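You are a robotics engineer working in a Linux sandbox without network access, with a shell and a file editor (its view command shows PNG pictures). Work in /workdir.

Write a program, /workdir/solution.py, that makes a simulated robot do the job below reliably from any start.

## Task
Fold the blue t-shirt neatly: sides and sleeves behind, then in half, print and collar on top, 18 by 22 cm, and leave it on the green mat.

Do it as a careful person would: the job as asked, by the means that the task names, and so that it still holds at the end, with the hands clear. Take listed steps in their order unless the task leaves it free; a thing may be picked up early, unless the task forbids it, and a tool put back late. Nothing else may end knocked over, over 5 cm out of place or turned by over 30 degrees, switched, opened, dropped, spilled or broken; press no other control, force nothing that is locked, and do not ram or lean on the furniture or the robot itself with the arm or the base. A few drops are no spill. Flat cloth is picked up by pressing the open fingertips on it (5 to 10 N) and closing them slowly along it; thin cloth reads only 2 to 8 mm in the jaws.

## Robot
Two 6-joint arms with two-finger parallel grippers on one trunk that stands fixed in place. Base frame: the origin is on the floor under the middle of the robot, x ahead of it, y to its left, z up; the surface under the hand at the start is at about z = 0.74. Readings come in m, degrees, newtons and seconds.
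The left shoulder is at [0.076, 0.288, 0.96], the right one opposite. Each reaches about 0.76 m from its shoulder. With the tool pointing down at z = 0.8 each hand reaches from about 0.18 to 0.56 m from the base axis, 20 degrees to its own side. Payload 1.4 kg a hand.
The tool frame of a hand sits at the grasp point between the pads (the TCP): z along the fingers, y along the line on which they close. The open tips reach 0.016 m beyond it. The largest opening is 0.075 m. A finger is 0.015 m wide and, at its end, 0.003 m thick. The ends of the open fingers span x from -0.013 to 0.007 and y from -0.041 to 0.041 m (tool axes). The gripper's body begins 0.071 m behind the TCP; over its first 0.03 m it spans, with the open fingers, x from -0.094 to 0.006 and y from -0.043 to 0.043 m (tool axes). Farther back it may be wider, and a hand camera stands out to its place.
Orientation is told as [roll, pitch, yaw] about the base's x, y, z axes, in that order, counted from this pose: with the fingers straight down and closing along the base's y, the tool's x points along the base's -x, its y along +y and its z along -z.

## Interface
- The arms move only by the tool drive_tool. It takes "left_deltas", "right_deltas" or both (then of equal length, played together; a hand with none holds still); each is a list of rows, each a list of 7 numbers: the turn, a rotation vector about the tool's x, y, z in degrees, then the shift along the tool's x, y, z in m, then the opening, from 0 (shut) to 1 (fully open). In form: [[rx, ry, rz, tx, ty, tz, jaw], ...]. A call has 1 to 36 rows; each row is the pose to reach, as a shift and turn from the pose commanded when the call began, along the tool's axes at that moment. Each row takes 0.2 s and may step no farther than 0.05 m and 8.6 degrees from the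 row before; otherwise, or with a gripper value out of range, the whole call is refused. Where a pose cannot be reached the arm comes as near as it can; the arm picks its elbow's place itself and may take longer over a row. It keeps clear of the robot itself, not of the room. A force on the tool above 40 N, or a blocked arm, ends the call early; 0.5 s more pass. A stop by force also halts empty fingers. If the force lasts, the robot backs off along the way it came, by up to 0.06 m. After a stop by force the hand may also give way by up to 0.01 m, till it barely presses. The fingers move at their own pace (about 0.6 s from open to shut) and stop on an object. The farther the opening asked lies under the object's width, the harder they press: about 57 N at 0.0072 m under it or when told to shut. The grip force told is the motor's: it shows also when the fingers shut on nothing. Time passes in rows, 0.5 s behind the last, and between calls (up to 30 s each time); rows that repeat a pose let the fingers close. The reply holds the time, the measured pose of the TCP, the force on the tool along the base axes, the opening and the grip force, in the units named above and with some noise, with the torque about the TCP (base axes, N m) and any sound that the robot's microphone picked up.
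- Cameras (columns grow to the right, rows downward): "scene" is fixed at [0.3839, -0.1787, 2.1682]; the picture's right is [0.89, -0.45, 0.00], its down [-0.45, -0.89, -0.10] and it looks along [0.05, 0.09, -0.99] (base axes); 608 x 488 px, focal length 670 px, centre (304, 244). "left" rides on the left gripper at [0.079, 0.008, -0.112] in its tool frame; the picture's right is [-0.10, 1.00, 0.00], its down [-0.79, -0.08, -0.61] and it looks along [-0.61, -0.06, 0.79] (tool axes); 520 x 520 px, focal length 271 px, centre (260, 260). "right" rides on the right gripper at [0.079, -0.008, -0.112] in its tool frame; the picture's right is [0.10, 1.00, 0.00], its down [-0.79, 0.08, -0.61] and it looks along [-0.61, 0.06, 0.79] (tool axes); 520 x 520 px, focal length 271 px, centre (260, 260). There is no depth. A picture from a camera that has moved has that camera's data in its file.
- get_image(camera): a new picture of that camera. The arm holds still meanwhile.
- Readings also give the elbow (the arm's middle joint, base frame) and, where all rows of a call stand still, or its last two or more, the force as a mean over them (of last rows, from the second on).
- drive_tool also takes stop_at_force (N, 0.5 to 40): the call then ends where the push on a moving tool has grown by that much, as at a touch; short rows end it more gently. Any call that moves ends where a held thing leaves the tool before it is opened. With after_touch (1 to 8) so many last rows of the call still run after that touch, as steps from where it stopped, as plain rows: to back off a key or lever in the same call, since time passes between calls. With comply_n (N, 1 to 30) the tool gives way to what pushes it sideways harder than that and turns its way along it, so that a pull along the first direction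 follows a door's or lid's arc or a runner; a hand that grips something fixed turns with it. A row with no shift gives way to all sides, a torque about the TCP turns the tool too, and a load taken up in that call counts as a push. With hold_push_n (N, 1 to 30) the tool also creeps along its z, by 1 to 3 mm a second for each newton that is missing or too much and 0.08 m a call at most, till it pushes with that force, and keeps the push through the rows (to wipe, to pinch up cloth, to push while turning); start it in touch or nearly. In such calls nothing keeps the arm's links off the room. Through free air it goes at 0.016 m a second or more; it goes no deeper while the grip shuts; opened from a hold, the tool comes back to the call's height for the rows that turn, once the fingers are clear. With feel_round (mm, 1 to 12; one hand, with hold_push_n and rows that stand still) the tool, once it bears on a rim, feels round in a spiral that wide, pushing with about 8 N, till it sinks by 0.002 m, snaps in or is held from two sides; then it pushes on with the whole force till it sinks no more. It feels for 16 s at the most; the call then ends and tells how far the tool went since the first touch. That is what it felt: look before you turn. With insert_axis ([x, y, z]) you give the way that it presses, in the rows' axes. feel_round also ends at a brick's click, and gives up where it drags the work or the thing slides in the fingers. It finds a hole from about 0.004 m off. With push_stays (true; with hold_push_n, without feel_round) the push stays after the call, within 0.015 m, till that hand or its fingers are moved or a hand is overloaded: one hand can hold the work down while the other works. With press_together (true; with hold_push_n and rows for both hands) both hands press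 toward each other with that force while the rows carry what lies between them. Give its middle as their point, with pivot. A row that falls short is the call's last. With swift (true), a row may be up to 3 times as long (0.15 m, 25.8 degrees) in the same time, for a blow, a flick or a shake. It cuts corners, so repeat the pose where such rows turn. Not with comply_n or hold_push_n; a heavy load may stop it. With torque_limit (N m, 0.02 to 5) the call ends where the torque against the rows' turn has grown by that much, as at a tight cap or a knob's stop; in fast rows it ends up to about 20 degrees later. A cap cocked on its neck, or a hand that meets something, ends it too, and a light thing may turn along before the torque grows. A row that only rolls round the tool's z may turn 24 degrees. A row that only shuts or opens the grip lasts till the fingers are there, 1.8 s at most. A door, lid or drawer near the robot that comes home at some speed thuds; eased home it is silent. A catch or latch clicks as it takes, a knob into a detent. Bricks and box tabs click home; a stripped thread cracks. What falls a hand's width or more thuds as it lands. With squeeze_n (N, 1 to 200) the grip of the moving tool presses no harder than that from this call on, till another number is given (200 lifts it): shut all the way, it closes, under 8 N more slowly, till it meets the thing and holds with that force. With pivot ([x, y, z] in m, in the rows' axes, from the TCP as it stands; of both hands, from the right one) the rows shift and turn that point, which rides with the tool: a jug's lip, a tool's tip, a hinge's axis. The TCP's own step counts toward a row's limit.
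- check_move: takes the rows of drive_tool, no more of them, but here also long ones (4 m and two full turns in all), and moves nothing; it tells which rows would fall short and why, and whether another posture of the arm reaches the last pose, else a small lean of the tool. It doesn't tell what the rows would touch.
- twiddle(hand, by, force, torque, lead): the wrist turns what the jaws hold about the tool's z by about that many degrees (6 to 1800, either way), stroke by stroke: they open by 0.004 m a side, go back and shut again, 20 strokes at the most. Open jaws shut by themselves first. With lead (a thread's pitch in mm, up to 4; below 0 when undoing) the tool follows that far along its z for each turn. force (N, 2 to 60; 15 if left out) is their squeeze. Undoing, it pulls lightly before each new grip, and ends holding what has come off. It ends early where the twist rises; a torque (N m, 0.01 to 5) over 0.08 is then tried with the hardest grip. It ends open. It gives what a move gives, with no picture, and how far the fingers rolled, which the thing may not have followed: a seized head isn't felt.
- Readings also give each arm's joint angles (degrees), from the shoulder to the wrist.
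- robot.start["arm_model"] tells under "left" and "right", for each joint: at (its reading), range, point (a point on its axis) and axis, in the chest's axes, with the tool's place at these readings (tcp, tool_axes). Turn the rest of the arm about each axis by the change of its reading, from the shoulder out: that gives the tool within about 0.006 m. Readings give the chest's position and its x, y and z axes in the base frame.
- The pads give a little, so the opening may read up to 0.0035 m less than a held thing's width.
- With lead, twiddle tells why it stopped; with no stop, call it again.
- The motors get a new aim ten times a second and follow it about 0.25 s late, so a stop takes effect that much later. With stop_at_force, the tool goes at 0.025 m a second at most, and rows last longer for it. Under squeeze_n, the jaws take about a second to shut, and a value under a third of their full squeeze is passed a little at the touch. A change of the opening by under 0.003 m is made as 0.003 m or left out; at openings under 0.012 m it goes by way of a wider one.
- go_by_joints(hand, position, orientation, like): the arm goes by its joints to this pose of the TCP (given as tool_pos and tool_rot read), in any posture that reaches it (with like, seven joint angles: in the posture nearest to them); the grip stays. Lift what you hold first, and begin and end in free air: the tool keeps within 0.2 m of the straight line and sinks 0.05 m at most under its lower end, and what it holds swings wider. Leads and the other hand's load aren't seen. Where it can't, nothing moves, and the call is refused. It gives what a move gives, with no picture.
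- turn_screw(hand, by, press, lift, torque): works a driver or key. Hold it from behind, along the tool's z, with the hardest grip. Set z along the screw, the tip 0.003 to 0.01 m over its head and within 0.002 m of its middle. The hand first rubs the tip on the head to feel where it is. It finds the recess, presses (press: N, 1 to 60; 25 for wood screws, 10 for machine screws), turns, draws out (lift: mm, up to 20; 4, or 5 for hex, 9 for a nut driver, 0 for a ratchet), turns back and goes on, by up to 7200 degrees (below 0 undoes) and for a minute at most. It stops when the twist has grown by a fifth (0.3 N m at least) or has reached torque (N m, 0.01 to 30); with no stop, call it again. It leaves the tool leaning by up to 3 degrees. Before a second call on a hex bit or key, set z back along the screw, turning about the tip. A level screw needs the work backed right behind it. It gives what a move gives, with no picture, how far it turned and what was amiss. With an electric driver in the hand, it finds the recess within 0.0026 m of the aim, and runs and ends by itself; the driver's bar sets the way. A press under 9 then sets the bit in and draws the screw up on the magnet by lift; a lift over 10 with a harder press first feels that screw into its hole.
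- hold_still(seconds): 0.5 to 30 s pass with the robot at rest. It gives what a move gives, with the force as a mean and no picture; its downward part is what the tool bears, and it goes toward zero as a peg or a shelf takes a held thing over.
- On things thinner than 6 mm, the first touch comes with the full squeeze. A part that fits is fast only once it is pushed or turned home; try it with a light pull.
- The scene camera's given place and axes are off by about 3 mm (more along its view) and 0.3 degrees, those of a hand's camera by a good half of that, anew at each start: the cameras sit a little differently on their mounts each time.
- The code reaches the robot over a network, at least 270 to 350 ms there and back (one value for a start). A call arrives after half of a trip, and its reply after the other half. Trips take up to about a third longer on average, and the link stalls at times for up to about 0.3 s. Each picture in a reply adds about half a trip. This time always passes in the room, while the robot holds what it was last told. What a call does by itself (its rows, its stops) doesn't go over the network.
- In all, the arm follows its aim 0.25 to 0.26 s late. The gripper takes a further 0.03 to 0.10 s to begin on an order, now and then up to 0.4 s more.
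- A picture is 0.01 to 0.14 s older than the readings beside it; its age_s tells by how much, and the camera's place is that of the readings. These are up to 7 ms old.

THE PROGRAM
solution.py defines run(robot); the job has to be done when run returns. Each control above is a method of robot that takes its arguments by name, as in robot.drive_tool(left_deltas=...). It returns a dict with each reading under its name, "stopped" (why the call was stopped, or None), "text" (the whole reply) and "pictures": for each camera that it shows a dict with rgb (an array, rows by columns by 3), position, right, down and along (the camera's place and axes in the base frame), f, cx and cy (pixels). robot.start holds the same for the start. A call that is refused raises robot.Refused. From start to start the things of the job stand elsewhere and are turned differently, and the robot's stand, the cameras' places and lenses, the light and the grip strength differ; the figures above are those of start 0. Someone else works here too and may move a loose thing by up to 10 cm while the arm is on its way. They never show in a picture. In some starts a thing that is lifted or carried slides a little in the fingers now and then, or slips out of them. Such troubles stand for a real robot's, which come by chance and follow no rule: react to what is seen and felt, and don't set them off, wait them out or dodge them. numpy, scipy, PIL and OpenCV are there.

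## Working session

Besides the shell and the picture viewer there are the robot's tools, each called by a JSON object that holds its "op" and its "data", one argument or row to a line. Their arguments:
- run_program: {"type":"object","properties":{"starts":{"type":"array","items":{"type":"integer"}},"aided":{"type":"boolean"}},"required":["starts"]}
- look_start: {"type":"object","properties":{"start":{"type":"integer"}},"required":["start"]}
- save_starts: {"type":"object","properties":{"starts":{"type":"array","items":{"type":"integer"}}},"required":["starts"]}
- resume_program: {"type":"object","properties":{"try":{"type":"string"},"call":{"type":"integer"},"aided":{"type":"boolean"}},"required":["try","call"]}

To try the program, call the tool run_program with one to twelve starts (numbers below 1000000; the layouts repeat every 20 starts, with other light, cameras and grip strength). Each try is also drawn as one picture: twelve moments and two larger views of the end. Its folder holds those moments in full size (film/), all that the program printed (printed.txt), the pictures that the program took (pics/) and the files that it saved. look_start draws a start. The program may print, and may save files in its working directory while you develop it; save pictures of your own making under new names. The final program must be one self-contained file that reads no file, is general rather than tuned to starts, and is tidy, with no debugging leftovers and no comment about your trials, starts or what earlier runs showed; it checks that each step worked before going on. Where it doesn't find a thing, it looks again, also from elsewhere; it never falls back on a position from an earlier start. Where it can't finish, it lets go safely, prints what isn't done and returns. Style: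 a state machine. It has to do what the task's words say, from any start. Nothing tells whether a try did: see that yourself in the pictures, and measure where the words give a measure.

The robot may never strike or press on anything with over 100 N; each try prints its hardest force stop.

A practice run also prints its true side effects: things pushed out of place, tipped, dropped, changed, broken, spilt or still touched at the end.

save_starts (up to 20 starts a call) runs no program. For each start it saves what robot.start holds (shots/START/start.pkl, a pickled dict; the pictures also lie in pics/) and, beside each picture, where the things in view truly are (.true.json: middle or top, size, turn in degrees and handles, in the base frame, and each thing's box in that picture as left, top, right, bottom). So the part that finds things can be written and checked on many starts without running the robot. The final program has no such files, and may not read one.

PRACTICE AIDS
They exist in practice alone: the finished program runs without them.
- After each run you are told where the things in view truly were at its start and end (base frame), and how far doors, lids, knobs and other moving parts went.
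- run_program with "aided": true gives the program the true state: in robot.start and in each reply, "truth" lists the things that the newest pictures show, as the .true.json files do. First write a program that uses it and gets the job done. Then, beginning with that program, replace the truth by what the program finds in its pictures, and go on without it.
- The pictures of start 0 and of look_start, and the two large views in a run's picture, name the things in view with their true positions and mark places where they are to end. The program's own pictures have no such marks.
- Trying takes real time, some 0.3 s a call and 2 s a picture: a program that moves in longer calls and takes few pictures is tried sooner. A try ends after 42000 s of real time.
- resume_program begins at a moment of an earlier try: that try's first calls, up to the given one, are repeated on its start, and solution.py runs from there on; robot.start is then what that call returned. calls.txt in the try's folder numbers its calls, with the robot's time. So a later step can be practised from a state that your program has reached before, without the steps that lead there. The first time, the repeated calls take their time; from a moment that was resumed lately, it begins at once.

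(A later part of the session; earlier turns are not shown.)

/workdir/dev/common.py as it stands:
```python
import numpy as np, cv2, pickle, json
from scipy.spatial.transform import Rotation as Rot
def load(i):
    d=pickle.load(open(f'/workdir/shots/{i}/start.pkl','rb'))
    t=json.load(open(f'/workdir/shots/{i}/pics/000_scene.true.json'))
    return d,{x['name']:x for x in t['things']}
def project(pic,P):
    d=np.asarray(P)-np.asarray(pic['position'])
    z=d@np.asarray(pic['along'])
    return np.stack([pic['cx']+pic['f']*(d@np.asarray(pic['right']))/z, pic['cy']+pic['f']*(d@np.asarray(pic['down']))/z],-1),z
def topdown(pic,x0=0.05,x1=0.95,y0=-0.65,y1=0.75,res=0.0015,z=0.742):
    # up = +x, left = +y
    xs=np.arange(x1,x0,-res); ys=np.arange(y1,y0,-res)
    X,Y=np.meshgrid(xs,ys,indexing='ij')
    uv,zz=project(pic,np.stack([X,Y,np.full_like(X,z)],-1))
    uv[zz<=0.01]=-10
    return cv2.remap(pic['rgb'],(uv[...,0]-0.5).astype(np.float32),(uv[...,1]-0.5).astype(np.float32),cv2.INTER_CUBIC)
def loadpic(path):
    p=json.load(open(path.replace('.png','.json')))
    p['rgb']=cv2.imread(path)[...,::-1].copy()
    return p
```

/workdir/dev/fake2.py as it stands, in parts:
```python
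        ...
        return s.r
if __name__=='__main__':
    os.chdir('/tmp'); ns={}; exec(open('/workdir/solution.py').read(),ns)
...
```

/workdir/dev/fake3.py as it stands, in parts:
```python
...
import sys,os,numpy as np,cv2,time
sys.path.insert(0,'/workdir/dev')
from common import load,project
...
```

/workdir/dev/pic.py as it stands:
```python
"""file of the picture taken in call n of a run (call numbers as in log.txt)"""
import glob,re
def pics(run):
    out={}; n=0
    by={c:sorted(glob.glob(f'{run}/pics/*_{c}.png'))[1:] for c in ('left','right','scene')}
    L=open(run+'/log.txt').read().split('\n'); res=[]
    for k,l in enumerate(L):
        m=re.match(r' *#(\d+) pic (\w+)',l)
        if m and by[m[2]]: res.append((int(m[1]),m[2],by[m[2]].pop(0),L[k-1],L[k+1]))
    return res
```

{"op": "run_program", "data": {
  "starts": [100,101,102,104,105,108,111,113,116,117]
}}

```text
start 100: the program ran to its end; ended at 251 s after 111 calls; force stops 0; side effects: none; picture: runs/009_start100/film.png
truly, at the start (base frame, m): green mat top [0.55, -0.302, 0.743], turned -90.0 degrees; blue t-shirt middle [0.493, 0.213, 0.742], its own corners (two of the hem, then the upper outer ends) [[0.593, -0.054, 0.742], [0.271, 0.033, 0.742], [0.279, 0.39, 0.743], [0.766, 0.257, 0.743]], the middle of its top edge [0.546, 0.408, 0.742], 100% lying open
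truly, at the end (base frame, m): green mat top [0.55, -0.302, 0.743], turned -90.0 degrees; blue t-shirt middle [0.562, -0.274, 0.756], its own corners (two of the hem, then the upper outer ends) [[0.55, -0.112, 0.756], [0.608, -0.145, 0.754], [0.57, -0.282, 0.762], [0.552, -0.285, 0.749]], the middle of its top edge [0.655, -0.276, 0.745], 35% lying open
Could not lay the folded shirt on the mat: the shirt or the mat has been moved
Could not lay the folded shirt on the mat: the shirt or the mat has been moved
Gave up trying to lay the folded shirt on the mat.
Not done: lay the folded shirt on the mat.

start 101: the program ran to its end; ended at 238 s after 99 calls; force stops 0; side effects: none; picture: runs/009_start101/film.png
truly, at the start (base frame, m): green mat top [0.55, -0.302, 0.743], turned -90.0 degrees; blue t-shirt middle [0.503, 0.225, 0.742], its own corners (two of the hem, then the upper outer ends) [[0.676, -0.002, 0.742], [0.343, -0.011, 0.742], [0.247, 0.333, 0.743], [0.752, 0.347, 0.743]], the middle of its top edge [0.497, 0.428, 0.742], 100% lying open
truly, at the end (base frame, m): green mat top [0.55, -0.302, 0.743], turned -90.0 degrees; blue t-shirt middle [0.554, -0.286, 0.754], its own corners (two of the hem, then the upper outer ends) [[0.651, -0.231, 0.752], [0.667, -0.308, 0.754], [0.559, -0.238, 0.759], [0.582, -0.327, 0.753]], the middle of its top edge [0.649, -0.29, 0.762], 28% lying open
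Could not fold the far side and sleeve behind: stopped in row 5 (right hand): the held thing left the tool; the commanded pose is now the measured one
The folded shirt lies on the mat and measures 21.2 by 20.8 cm.
Not done: it is not of the size asked for.

start 102: the program ran to its end; ended at 227 s after 98 calls; force stops 0; side effects: none; picture: runs/009_start102/film.png
truly, at the start (base frame, m): green mat top [0.5, -0.202, 0.743], turned -90.0 degrees; blue t-shirt middle [0.424, 0.281, 0.742], its own corners (two of the hem, then the upper outer ends) [[0.556, 0.028, 0.742], [0.226, 0.076, 0.742], [0.191, 0.431, 0.743], [0.69, 0.359, 0.743]], the middle of its top edge [0.453, 0.482, 0.742], 100% lying open
truly, at the end (base frame, m): green mat top [0.5, -0.202, 0.743], turned -90.0 degrees; blue t-shirt middle [0.5, -0.212, 0.756], its own corners (two of the hem, then the upper outer ends) [[0.593, -0.159, 0.752], [0.619, -0.207, 0.759], [0.506, -0.169, 0.762], [0.487, -0.185, 0.748]], the middle of its top edge [0.59, -0.188, 0.749], 28% lying open
The folded shirt lies on the mat and measures 19.9 by 21.8 cm.

start 104: the program ran to its end; ended at 217 s after 88 calls; force stops 0; side effects: none; picture: runs/009_start104/film.png
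truly, at the start (base frame, m): green mat top [0.55, -0.302, 0.743], turned -90.0 degrees; blue t-shirt middle [0.471, 0.142, 0.742], its own corners (two of the hem, then the upper outer ends) [[0.603, -0.111, 0.742], [0.273, -0.064, 0.742], [0.237, 0.291, 0.743], [0.737, 0.22, 0.743]], the middle of its top edge [0.499, 0.343, 0.742], 100% lying open
truly, at the end (base frame, m): green mat top [0.55, -0.302, 0.743], turned -90.0 degrees; blue t-shirt middle [0.565, -0.301, 0.756], its own corners (two of the hem, then the upper outer ends) [[0.664, -0.27, 0.756], [0.676, -0.317, 0.754], [0.572, -0.243, 0.756], [0.568, -0.339, 0.757]], the middle of its top edge [0.67, -0.3, 0.75], 25% lying open
The folded shirt lies on the mat and measures 18.5 by 21.2 cm.

start 105: the program ran to its end; ended at 345 s after 154 calls; force stops 0; side effects: none; picture: runs/009_start105/film.png
truly, at the start (base frame, m): green mat top [0.5, -0.202, 0.743], turned -90.0 degrees; blue t-shirt middle [0.447, 0.318, 0.742], its own corners (two of the hem, then the upper outer ends) [[0.653, 0.121, 0.742], [0.326, 0.06, 0.742], [0.178, 0.384, 0.743], [0.674, 0.477, 0.743]], the middle of its top edge [0.41, 0.517, 0.742], 100% lying open
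truly, at the end (base frame, m): green mat top [0.5, -0.202, 0.743], turned -90.0 degrees; blue t-shirt middle [0.493, -0.106, 0.754], its own corners (two of the hem, then the upper outer ends) [[0.646, -0.148, 0.755], [0.581, -0.238, 0.767], [0.446, -0.145, 0.76], [0.535, -0.167, 0.751]], the middle of its top edge [0.413, -0.159, 0.745], 37% lying open
Gave up trying to lay the folded shirt on the mat.
Not done: lay the folded shirt on the mat.

start 108: the program ran to its end; ended at 241 s after 103 calls; force stops 0; side effects: none; picture: runs/009_start108/film.png
truly, at the start (base frame, m): green mat top [0.55, -0.202, 0.743], turned -90.0 degrees; blue t-shirt middle [0.511, 0.318, 0.742], its own corners (two of the hem, then the upper outer ends) [[0.605, 0.048, 0.742], [0.285, 0.143, 0.742], [0.302, 0.5, 0.743], [0.785, 0.356, 0.743]], the middle of its top edge [0.568, 0.512, 0.742], 100% lying open
truly, at the end (base frame, m): green mat top [0.55, -0.202, 0.743], turned -90.0 degrees; blue t-shirt middle [0.549, -0.189, 0.755], its own corners (two of the hem, then the upper outer ends) [[0.652, -0.142, 0.753], [0.646, -0.221, 0.764], [0.55, -0.14, 0.758], [0.543, -0.173, 0.751]], the middle of its top edge [0.637, -0.201, 0.763], 28% lying open
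The folded shirt lies on the mat and measures 20.7 by 23.5 cm.
Not done: it is not of the size asked for.

start 111: the program ran to its end; ended at 275 s after 118 calls; force stops 0; side effects: none; picture: runs/009_start111/film.png
truly, at the start (base frame, m): green mat top [0.55, -0.302, 0.743], turned -90.0 degrees; blue t-shirt middle [0.519, 0.19, 0.742], its own corners (two of the hem, then the upper outer ends) [[0.719, -0.014, 0.742], [0.39, -0.064, 0.742], [0.252, 0.265, 0.743], [0.751, 0.342, 0.743]], the middle of its top edge [0.488, 0.39, 0.742], 100% lying open
truly, at the end (base frame, m): green mat top [0.55, -0.302, 0.743], turned -90.0 degrees; blue t-shirt middle [0.549, -0.237, 0.756], its own corners (two of the hem, then the upper outer ends) [[0.574, -0.076, 0.764], [0.641, -0.144, 0.754], [0.574, -0.247, 0.764], [0.59, -0.216, 0.755]], the middle of its top edge [0.649, -0.29, 0.745], 37% lying open
Gave up trying to turn the collar toward the robot.
Not done: fold the shirt in half; lay the folded shirt on the mat.

start 113: the program ran to its end; ended at 330 s after 143 calls; force stops 0; side effects: none; picture: runs/009_start113/film.png
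truly, at the start (base frame, m): green mat top [0.5, -0.202, 0.743], turned -90.0 degrees; blue t-shirt middle [0.437, 0.328, 0.742], its own corners (two of the hem, then the upper outer ends) [[0.613, 0.104, 0.742], [0.281, 0.089, 0.742], [0.18, 0.432, 0.743], [0.684, 0.453, 0.743]], the middle of its top edge [0.428, 0.531, 0.742], 100% lying open
truly, at the end (base frame, m): green mat top [0.5, -0.202, 0.743], turned -90.0 degrees; blue t-shirt middle [0.482, -0.187, 0.757], its own corners (two of the hem, then the upper outer ends) [[0.593, -0.099, 0.759], [0.607, -0.134, 0.755], [0.505, -0.191, 0.767], [0.542, -0.202, 0.752]], the middle of its top edge [0.501, -0.278, 0.745], 31% lying open
Gave up trying to lay the folded shirt on the mat.
Not done: lay the folded shirt on the mat.

start 116: the program ran to its end; ended at 249 s after 105 calls; force stops 0; side effects: none; picture: runs/009_start116/film.png
truly, at the start (base frame, m): green mat top [0.55, -0.352, 0.743], turned -90.0 degrees; blue t-shirt middle [0.46, 0.148, 0.742], its own corners (two of the hem, then the upper outer ends) [[0.647, -0.068, 0.742], [0.316, -0.098, 0.742], [0.199, 0.239, 0.743], [0.701, 0.285, 0.743]], the middle of its top edge [0.442, 0.35, 0.742], 100% lying open
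truly, at the end (base frame, m): green mat top [0.55, -0.352, 0.743], turned -90.0 degrees; blue t-shirt middle [0.562, -0.362, 0.755], its own corners (two of the hem, then the upper outer ends) [[0.654, -0.317, 0.76], [0.667, -0.364, 0.753], [0.571, -0.306, 0.765], [0.59, -0.409, 0.753]], the middle of its top edge [0.661, -0.359, 0.753], 26% lying open
Could not fold the shirt in half: stopped in row 5 (left hand): the held thing left the tool; the commanded pose is now the measured one
The folded shirt lies on the mat and measures 19.9 by 21.1 cm.

start 117: the program ran to its end; ended at 334 s after 151 calls; force stops 0; side effects: none; picture: runs/009_start117/film.png
truly, at the start (base frame, m): green mat top [0.5, -0.202, 0.743], turned -90.0 degrees; blue t-shirt middle [0.409, 0.351, 0.742], its own corners (two of the hem, then the upper outer ends) [[0.544, 0.1, 0.742], [0.214, 0.143, 0.742], [0.173, 0.497, 0.743], [0.674, 0.432, 0.743]], the middle of its top edge [0.435, 0.552, 0.742], 100% lying open
truly, at the end (base frame, m): green mat top [0.5, -0.202, 0.743], turned -90.0 degrees; blue t-shirt middle [0.498, -0.212, 0.756], its own corners (two of the hem, then the upper outer ends) [[0.588, -0.176, 0.752], [0.601, -0.214, 0.753], [0.513, -0.153, 0.758], [0.52, -0.263, 0.753]], the middle of its top edge [0.595, -0.184, 0.753], 25% lying open
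Could not lay the folded shirt on the mat: stopped in row 5 (right hand): the held thing left the tool; the commanded pose is now the measured one
Could not lay the folded shirt on the mat: stopped in row 5 (right hand): the held thing left the tool; the commanded pose is now the measured one
Gave up trying to lay the folded shirt on the mat.
Not done: lay the folded shirt on the mat.
```

```bash
cd /workdir; cat > dev/stages.py <<'E'
"""one row a try: the scene picture of each LOOK from the given state on, cropped round the cloth"""
import sys,glob,re; sys.path.insert(0,'/workdir/dev')
from common import *
from pic import pics
def looks(run):
    out=[]
    for c,cam,f,prev,nxt in pics(run):
        if cam=='scene' and nxt.startswith('LOOK'):
            o=eval(nxt.split()[1]); a=float(nxt.split()[2]); st=nxt.split()[-1]; pk='size None' not in nxt
            mid=np.array(o)+(0 if pk else 0.22*np.array([-np.sin(np.radians(a)),np.cos(np.radians(a))]))
            out.append((c,st,f,mid,pk))
    return out
def tile(l,name,half=0.26,px=230):
    c,st,f,mid,pk=l
    im=topdown(loadpic(f),mid[0]-half,mid[0]+half,mid[1]-half,mid[1]+half,2*half/px,0.747)[:px,:px].copy()
    cv2.putText(im,f'{name} #{c} {st}',(3,12),0,0.42,(255,255,0)); return im
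if __name__=='__main__':
    out,first,n,px=sys.argv[1],sys.argv[2],int(sys.argv[3]),int(sys.argv[4]); per=int(sys.argv[5]); rows=[]
    for r in sys.argv[6:]:
        L=looks(r); k=next((i for i,l in enumerate(L) if l[1]==first),max(0,len(L)-n))
        t=[tile(l,r.split('start')[-1],0.17 if l[4] else 0.26,px) for l in L[k:k+n]]
        t+=[np.zeros((px,px,3),np.uint8)]*(n-len(t)); rows.append(np.hstack(t))
    while len(rows)%per: rows.append(rows[0]*0)
    cv2.imwrite(out,np.vstack([np.hstack(rows[k:k+per]) for k in range(0,len(rows),per)])[...,::-1])
E
python3 dev/stages.py /tmp/a.png TURN 4 240 2 runs/009_*; for r in runs/009_*; do echo $r $(grep LOOK $r/log.txt | awk '{print $NF}'); done
```

```text
runs/009_start100 FOLD_NEAR DRAW_IN FOLD_FAR TURN FOLD_HALF TO_MAT TO_MAT TO_MAT TO_MAT TO_MAT
runs/009_start101 FOLD_NEAR DRAW_IN FOLD_FAR FOLD_FAR TURN FOLD_HALF TO_MAT CHECK
runs/009_start102 SQUARE FOLD_NEAR DRAW_IN FOLD_FAR TURN FOLD_HALF TO_MAT CHECK
runs/009_start104 FOLD_NEAR DRAW_IN FOLD_FAR TURN FOLD_HALF TO_MAT CHECK
runs/009_start105 SQUARE FOLD_NEAR DRAW_IN FOLD_FAR TURN FOLD_HALF TO_MAT TO_MAT TO_MAT DRAW_IN TO_MAT TO_MAT
runs/009_start108 FOLD_NEAR DRAW_IN FOLD_FAR TURN FOLD_HALF TO_MAT TO_MAT CHECK
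runs/009_start111 FOLD_NEAR DRAW_IN FOLD_FAR TURN FOLD_HALF TO_MAT TURN TURN TURN TURN
runs/009_start113 SQUARE FOLD_NEAR DRAW_IN FOLD_FAR TURN FOLD_HALF TO_MAT TO_MAT TO_MAT TO_MAT TO_MAT
runs/009_start116 SQUARE FOLD_NEAR DRAW_IN FOLD_FAR TURN FOLD_HALF FOLD_HALF TO_MAT CHECK
runs/009_start117 SQUARE FOLD_NEAR DRAW_IN FOLD_FAR TURN FOLD_HALF TO_MAT TO_MAT TO_MAT TO_MAT TO_MAT
```

View /tmp/a.png

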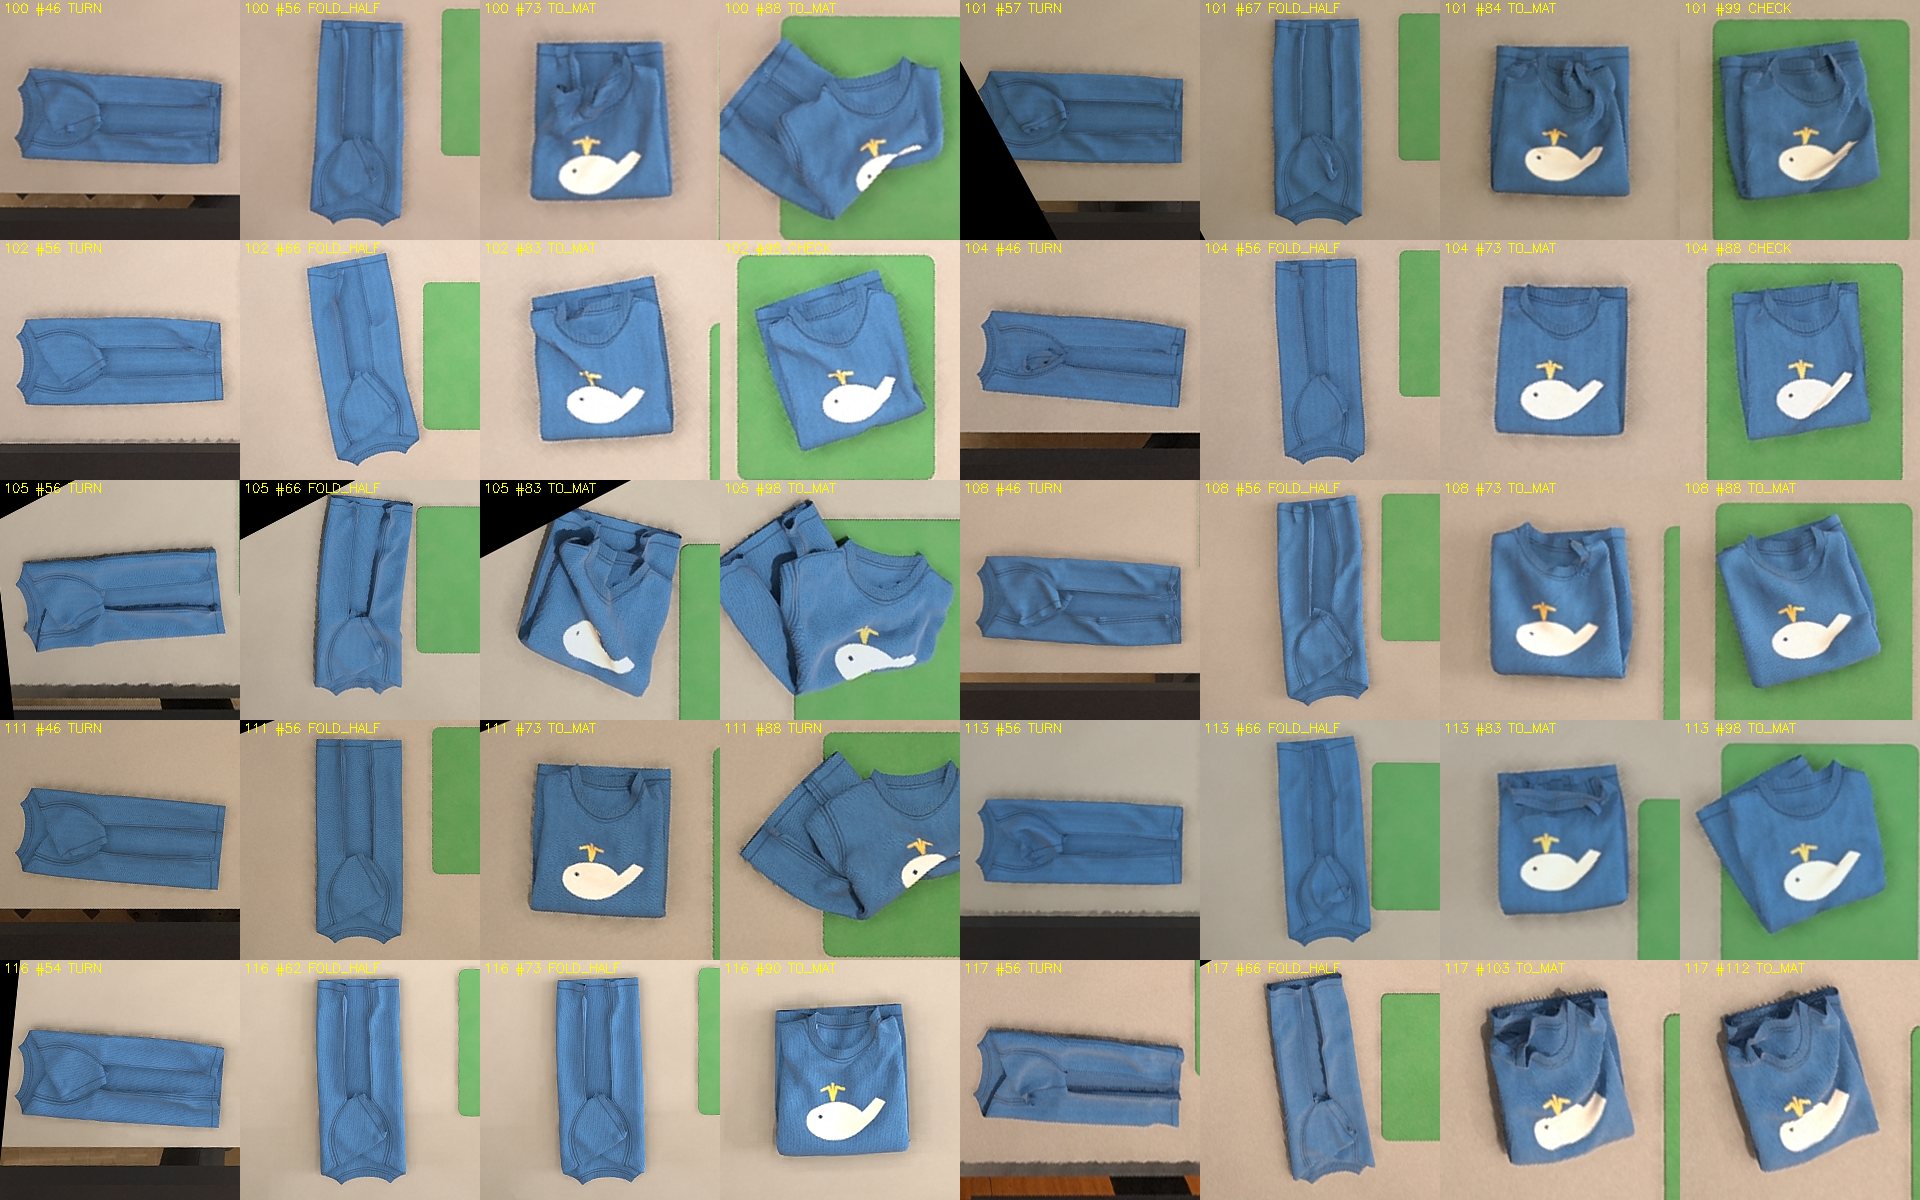

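```bash
cd /workdir; for r in runs/009_*; do echo "== ${r#runs/009_start} $(grep cal $r/log.txt | cut -c10- | tr '\n' ' ')"; awk '/-> FOLD_HALF/{f=1} f&&/LOOK|TOOK|seen|pressed/{print} /-> TO_MAT/{n++} n==2||/CHECK/{exit}' $r/log.txt | sed -e 's/near.*far \[[^]]*\]//; s/ mat \[[^]]*\]//; s/ pose.*//; s/  seen //' | awk '/^(left|right)/{printf "%s ",$0; next}{print}' | cut -c1-200; done | head -120
```

```text
== 100 [3.548,-0.36,1.453] [-1.222,1.172,-2.677] 
LOOK [0.687,0.001] 88.36  in 0.971 out 0.004746 size None -> FOLD_HALF
left [-0.02,0.004] right [-0.,0.006]   pressed left [0.268,0.071,0.753,-102.712,-1.973,-30.236,0.041]
  pressed right [0.261,-0.061,0.745,99.131,0.404,29.505,0.039]
left [-0.011,-0.002] right [-0.002,-0.005]   TOOK left want 0.028 depth 0.02902 gap 0.001 at [0.067,0.405] edge [0.084,0.428]
  TOOK right want 0.028 depth 0.02691 gap 0.0024 at [-0.064,0.408] edge [-0.079,0.43]
LOOK [0.573,0.001] 90  in 0.5484 out 0.001561 size [0.198,0.222] -> TO_MAT
right [0.005,0.]   pressed right [0.573,-0.082,0.747,0.128,19.219,4.089,0.043]
right [0.003,0.]   TOOK right want 0.03 depth 0.02981 gap 0.0031 at [-0.079,-0.011] edge [-0.099,0.008]
LOOK [0.561,-0.253] 50.91  in 0.314 out 0.0004537 size [0.279,0.286] -> TO_MAT
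== 101 [1.713,-0.977,0.294] [1.171,0.114,-5.22] 
LOOK [0.699,0.01] 90.94  in 1 out 0.003133 size None -> FOLD_HALF
left [-0.012,0.001] right [0.006,0.008]   pressed left [0.279,0.071,0.75,-99.821,-0.027,-29.545,0.041]
  pressed right [0.27,-0.06,0.749,101.621,-1.349,29.155,0.041]
left [-0.003,-0.001] right [-0.002,-0.003]   TOOK left want 0.028 depth 0.03007 gap 0.0031 at [0.07,0.406] edge [0.087,0.427]
  TOOK right want 0.028 depth 0.0281 gap 0.0031 at [-0.055,0.408] edge [-0.076,0.431]
LOOK [0.585,0.01] 90  in 0.9699 out 0.00149 size [0.196,0.21] -> TO_MAT
right [0.007,0.]   pressed right [0.584,-0.068,0.749,0.329,20.057,4.505,0.042]
right [0.002,-0.]   TOOK right want 0.03 depth 0.03221 gap 0.0043 at [-0.078,-0.009] edge [-0.098,0.01]
LOOK [0.568,-0.287] 97.35  in 0.9563 out 0.0008392 size [0.212,0.208] -> CHECK
== 102 [-1.847,1.015,0.425] [-3.91,-0.503,5.012] 
LOOK [0.708,0.114] 99.45  in 0.8377 out 0.002553 size None -> FOLD_HALF
left [-0.006,-0.001] right [-0.016,-0.012]   pressed left [0.285,0.112,0.745,-91.328,4.119,-28.894,0.041]
  pressed right [0.319,-0.047,0.741,110.106,-5.772,27.793,0.039]
left [0.004,-0.005] right [-0.005,-0.005]   TOOK left want 0.028 depth 0.02807 gap 0.0025 at [0.063,0.408] edge [0.079,0.43]
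  TOOK right want 0.028 depth 0.02289 gap 0.0018 at [-0.066,0.407] edge [-0.082,0.429]
LOOK [0.607,0.097] 95.19  in 0.8182 out 0.0007104 size [0.19,0.222] -> TO_MAT
right [-0.014,0.001]   pressed right [0.584,0.005,0.746,17.01,31.567,13.787,0.042]
right [-0.001,-0.]   TOOK right want 0.03 depth 0.037 gap 0.004 at [-0.065,0.004] edge [-0.095,0.044]
LOOK [0.511,-0.204] 107.2  in 0.8662 out 0.001304 size [0.199,0.218] -> CHECK
== 104 [-1.378,-0.799,-1.431] [-1.26,0.777,-1.78] 
LOOK [0.69,0.018] 92.79  in 0.9952 out 0.002112 size None -> FOLD_HALF
left [-0.004,-0.002] right [-0.005,0.002]   pressed left [0.268,0.063,0.744,-97.525,0.973,-29.032,0.04]
  pressed right [0.268,-0.071,0.745,103.064,-1.764,28.797,0.041]
left [0.001,-0.005] right [-0.,-0.006]   TOOK left want 0.028 depth 0.02762 gap 0.0024 at [0.054,0.409] edge [0.073,0.433]
  TOOK right want 0.028 depth 0.02802 gap 0.0028 at [-0.051,0.41] edge [-0.069,0.436]
LOOK [0.584,0.019] 89.13  in 0.9071 out 0.001332 size [0.184,0.21] -> TO_MAT
right [0.001,-0.]   pressed right [0.588,-0.057,0.748,-0.943,26.427,4.339,0.042]
right [0.001,-0.]   TOOK right want 0.03 depth 0.03557 gap 0.0064 at [-0.067,-0.022] edge [-0.092,0.009]
LOOK [0.571,-0.296] 96.48  in 0.9742 out 0.0007344 size [0.185,0.212] -> CHECK
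== 105 [-1.383,-1.957,0.574] [3.899,1.448,1.284] 
LOOK [0.677,0.05] 85.95  in 0.6564 out 0.01671 size None -> FOLD_HALF
left [-0.02,-0.012] right [0.017,-0.013]   pressed left [0.28,0.141,0.746,-105.062,-2.765,-29.685,0.041]
  pressed right [0.257,0.02,0.754,95.815,-0.103,27.962,0.04]
left [-0.002,-0.012] right [0.005,-0.004]   TOOK left want 0.028 depth 0.021 gap 0.0025 at [0.077,0.403] edge [0.09,0.426]
  TOOK right want 0.028 depth 0.021 gap 0.0016 at [-0.064,0.421] edge [-0.071,0.435]
LOOK [0.581,0.056] 74.65  in 0.7143 out 0.0007484 size [0.197,0.237] -> TO_MAT
right [0.022,0.]   pressed right [0.57,-0.004,0.752,142.783,10.152,1.635,0.042]
right [0.018,-0.]   TOOK right want 0.03 depth 0.023 gap 0.0025 at [-0.07,-0.017] edge [-0.099,0.004]
LOOK [0.546,-0.121] 36.87  in 0.4082 out 0.0008419 size [0.295,0.281] -> TO_MAT
== 108 [-4.999,2.236,-2.453] [0.503,-0.51,-3.099] 
LOOK [0.692,0.092] 95.28  in 0.96 out 0.00315 size None -> FOLD_HALF
left [0.006,-0.016] right [-0.001,-0.007]   pressed left [0.279,0.141,0.739,-94.601,0.946,-27.606,0.041]
  pressed right [0.278,-0.019,0.746,105.548,-4.658,28.381,0.041]
left [0.008,-0.004] right [-0.002,-0.004]   TOOK left want 0.028 depth 0.024 gap 0.0016 at [0.068,0.412] edge [0.079,0.43]
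  TOOK right want 0.028 depth 0.02307 gap 0.0016 at [-0.054,0.411] edge [-0.07,0.436]
LOOK [0.599,0.086] 88.03  in 0.6779 out 0.001087 size [0.203,0.214] -> TO_MAT
right [0.003,-0.]   pressed right [0.598,0.007,0.751,-2.542,34.112,4.881,0.042]
right [0.009,-0.]   TOOK right want 0.03 depth 0.03208 gap 0.0029 at [-0.074,-0.015] edge [-0.101,0.016]
LOOK [0.566,-0.181] 104.7  in 0.7944 out 0.001022 size [0.201,0.215] -> TO_MAT
== 111 [0.128,-1.134,1.548] [0.858,-0.886,3.683] 
LOOK [0.692,-0.008] 90.19  in 0.9859 out 0.002203 size None -> FOLD_HALF
left [0.001,0.005] right [0.013,0.005]   pressed left [0.27,0.066,0.748,-100.306,-0.284,-29.454,0.041]
  pressed right [0.264,-0.065,0.748,101.182,-1.316,29.309,0.041]
left [-0.001,-0.004] right [0.005,-0.004]   TOOK left want 0.028 depth 0.02988 gap 0.003 at [0.065,0.407] edge [0.079,0.43]
  TOOK right want 0.028 depth 0.02461 gap 0.0024 at [-0.059,0.414] edge [-0.076,0.431]
LOOK [0.584,-0.005] 87.58  in 1 out 0.0008878 size [0.193,0.21] -> TO_MAT
right [0.008,-0.]   pressed right [0.586,-0.08,0.749,-2.318,19.937,3.841,0.042]
right [0.006,-0.]   TOOK right want 0.03 depth 0.02874 gap 0.0035 at [-0.073,-0.013] edge [-0.096,0.004]
LOOK [0.564,-0.189] 49.83  in 0.3722 out 0.09385 size [0.193,0.21] -> TURN
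  pressed left [0.286,0.071,0.74,5.058,-0.18,0.15,0.051]
  pressed right [0.451,-0.12,0.74,4.826,0.135,0.186,0.049]
LOOK [0.566,-0.189] 51.29  in 0.3954 out 0.09062 size [0.193,0.21] -> TURN
  pressed left [0.282,0.066,0.741,6.255,-0.371,0.293,0.051]
  pressed right [0.45,-0.124,0.74,6.023,-0.413,-0.08,0.049]
LOOK [0.569,-0.194] 56.05  in 0.295 out 0.08185 size [0.193,0.21] -> TURN
  pressed left [0.266,0.034,0.742,11.256,-5.727,-1.067,0.051]
  pressed right [0.448,-0.139,0.744,11.122,-0.715,-0.192,0.049]
LOOK [0.562,-0.186] 48.62  in 0.4248 out 0.09902 size [0.193,0.21] -> TURN
== 113 [-3.343,1.502,-1.223] [-0.24,-1.02,0.017] 
LOOK [0.72,0.069] 94.53  in 1 out 0.003753 size None -> FOLD_HALF
left [0.004,0.005] right [0.,0.009]   pressed left [0.289,0.107,0.741,-95.88,1.468,-28.894,0.041]
  pressed right [0.3,-0.041,0.746,105.28,-3.211,28.374,0.042]
left [0.004,-0.003] right [-0.002,-0.004]   TOOK left want 0.028 depth 0.02968 gap 0.0024 at [0.055,0.409] edge [0.073,0.433]
  TOOK right want 0.028 depth 0.02902 gap 0.0026 at [-0.065,0.406] edge [-0.08,0.429]
LOOK [0.611,0.05] 94.09  in 0.8151 out 0.001367 size [0.188,0.204] -> TO_MAT
right [0.,-0.]   pressed right [0.585,-0.033,0.749,4.068,26.466,6.57,0.043]
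right [0.009,-0.]   TOOK right want 0.03 depth 0.02518 gap 0.0033 at [-0.073,0.022] edge [-0.094,0.047]
LOOK [0.532,-0.172] 112.6  in 0.443 out 0.001164 size [0.245,0.224] -> TO_MAT
== 116 [-1.843,-0.81,0.617] [-2.598,0.743,1.357] 
LOOK [0.694,0.008] 91.86  in 0.9733 out 0.001304 size None -> FOLD_HALF
left [0.001,-0.001] right [-0.006,0.001]   pressed left [0.276,0.066,0.744,-98.641,0.54,-29.214,0.041]
  pressed right [0.277,-0.085,0.744,102.518,-1.519,28.498,0.041]
left [0.002,-0.005] right [-0.004,-0.005] LOOK [0.691,0.008] 91.93  in 0.9808 out 0.00284 size None -> FOLD_HALF
left [0.001,0.001] right [-0.006,0.001]   pressed left [0.272,0.066,0.744,-98.854,0.654,-29.559,0.041]
  pressed right [0.272,-0.086,0.744,102.391,-1.781,28.652,0.04]
left [0.,-0.006] right [-0.004,-0.005]   TOOK left want 0.028 depth 0.02968 gap 0.0027 at [0.059,0.406] edge [0.078,0.43]
  TOOK right want 0.028 depth 0.02591 gap 0.0027 at [-0.063,0.408] edge [-0.078,0.43]
LOOK [0.586,0.004] 91.97  in 0.9766 out 0.0003031 size [0.189,0.211] -> TO_MAT
right [-0.,0.]   pressed right [0.589,-0.077,0.746,1.773,26.248,5.22,0.043]
right [0.005,-0.]   TOOK right want 0.03 depth 0.02977 gap 0.0057 at [-0.075,-0.016] edge [-0.095,0.011]
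LOOK [0.57,-0.363] 99.75  in 0.9451 out 0.0007576 size [0.199,0.211] -> CHECK
== 117 [1.377,-0.525,5.51] [-4.214,0.671,3.182] 
LOOK [0.688,0.103] 98.98  in 0.566 out 0.001564 size None -> FOLD_HALF
left [0.001,-0.002] right [0.009,-0.012]   pressed left [0.262,0.11,0.75,-91.303,3.099,-28.786,0.041]
  pressed right [0.298,-0.031,0.743,109.892,-4.883,28.284,0.04]
left [0.004,-0.005] right [-0.002,-0.01]   TOOK left want 0.028 depth 0.02612 gap 0.0021 at [0.064,0.412] edge [0.075,0.432]
  TOOK right want 0.028 depth 0.021 gap 0 at [-0.07,0.406] edge [-0.085,0.428]
right [0.009,-0.017]   pressed right [0.301,-0.035,0.743,108.477,-6.065,27.367,0.045]
right [-0.002,0.001]   TOOK right want 0.032 depth 0.03003 gap 0 at [-0.086,0.43] edge [-0.085,0.428]
right [0.009,-0.012]   pressed right [0.299,-0.032,0.743,109.099,-5.798,27.632,0.049]
right [-0.002,-0.004]   TOOK right want 0.036 depth 0.03185 gap 0.0034 at [-0.067,0.398] edge [-0.085,0.428]
LOOK [0.565,0.084] 100.6  in 0.8214 out 0.0006776 size [0.181,0.228] -> TO_MAT
right [0.001,0.]   pressed right [0.551,0.005,0.747,10.3,25.255,9.249,0.042]
right [0.006,-0.] LOOK [0.582,0.094] 107.9  in 0.8049 out 0.000862 size [0.181,0.228] -> TO_MAT
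```

```bash
cd /workdir; cat > dev/hp.py <<'E'
"""hand pictures of the first visit to a state, one row a try"""
import sys; sys.path.insert(0,'/workdir/dev')
from pic import pics
import cv2,numpy as np
def seq(run,state,cams,visit=0):
    out=[];on=False;k=-1
    for c,cam,f,prev,nxt in pics(run):
        if cam=='scene' and nxt.startswith('LOOK'):
            if on: break
            if nxt.split()[-1]==state: k+=1; on=k==visit
        elif on and cam in cams: out.append((c,f))
    return out
if __name__=='__main__':
    out,state,cams,n,sc,per=sys.argv[1],sys.argv[2],sys.argv[3].split(','),int(sys.argv[4]),float(sys.argv[5]),int(sys.argv[6]); rows=[]
    for r in sys.argv[7:]:
        t=[]
        for c,f in seq(r,state,cams)[-n:]:
            im=cv2.resize(cv2.imread(f)[110:370,110:410],None,fx=sc,fy=sc,interpolation=cv2.INTER_CUBIC); cv2.putText(im,r.split('start')[-1]+f' #{c}',(3,14),0,0.5,(0,0,255)); t.append(im)
        rows.append(np.hstack(t+[t[0]*0]*(n-len(t))))
    while len(rows)%per: rows.append(rows[0]*0)
    cv2.imwrite(out,np.vstack([np.hstack(rows[k:k+per]) for k in range(0,len(rows),per)]))
E
python3 dev/hp.py /tmp/a.png TO_MAT right 3 1.0 2 runs/009_start{100,101,105,102,111,104,113,116,117,108}
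```

```text
(no output)
```

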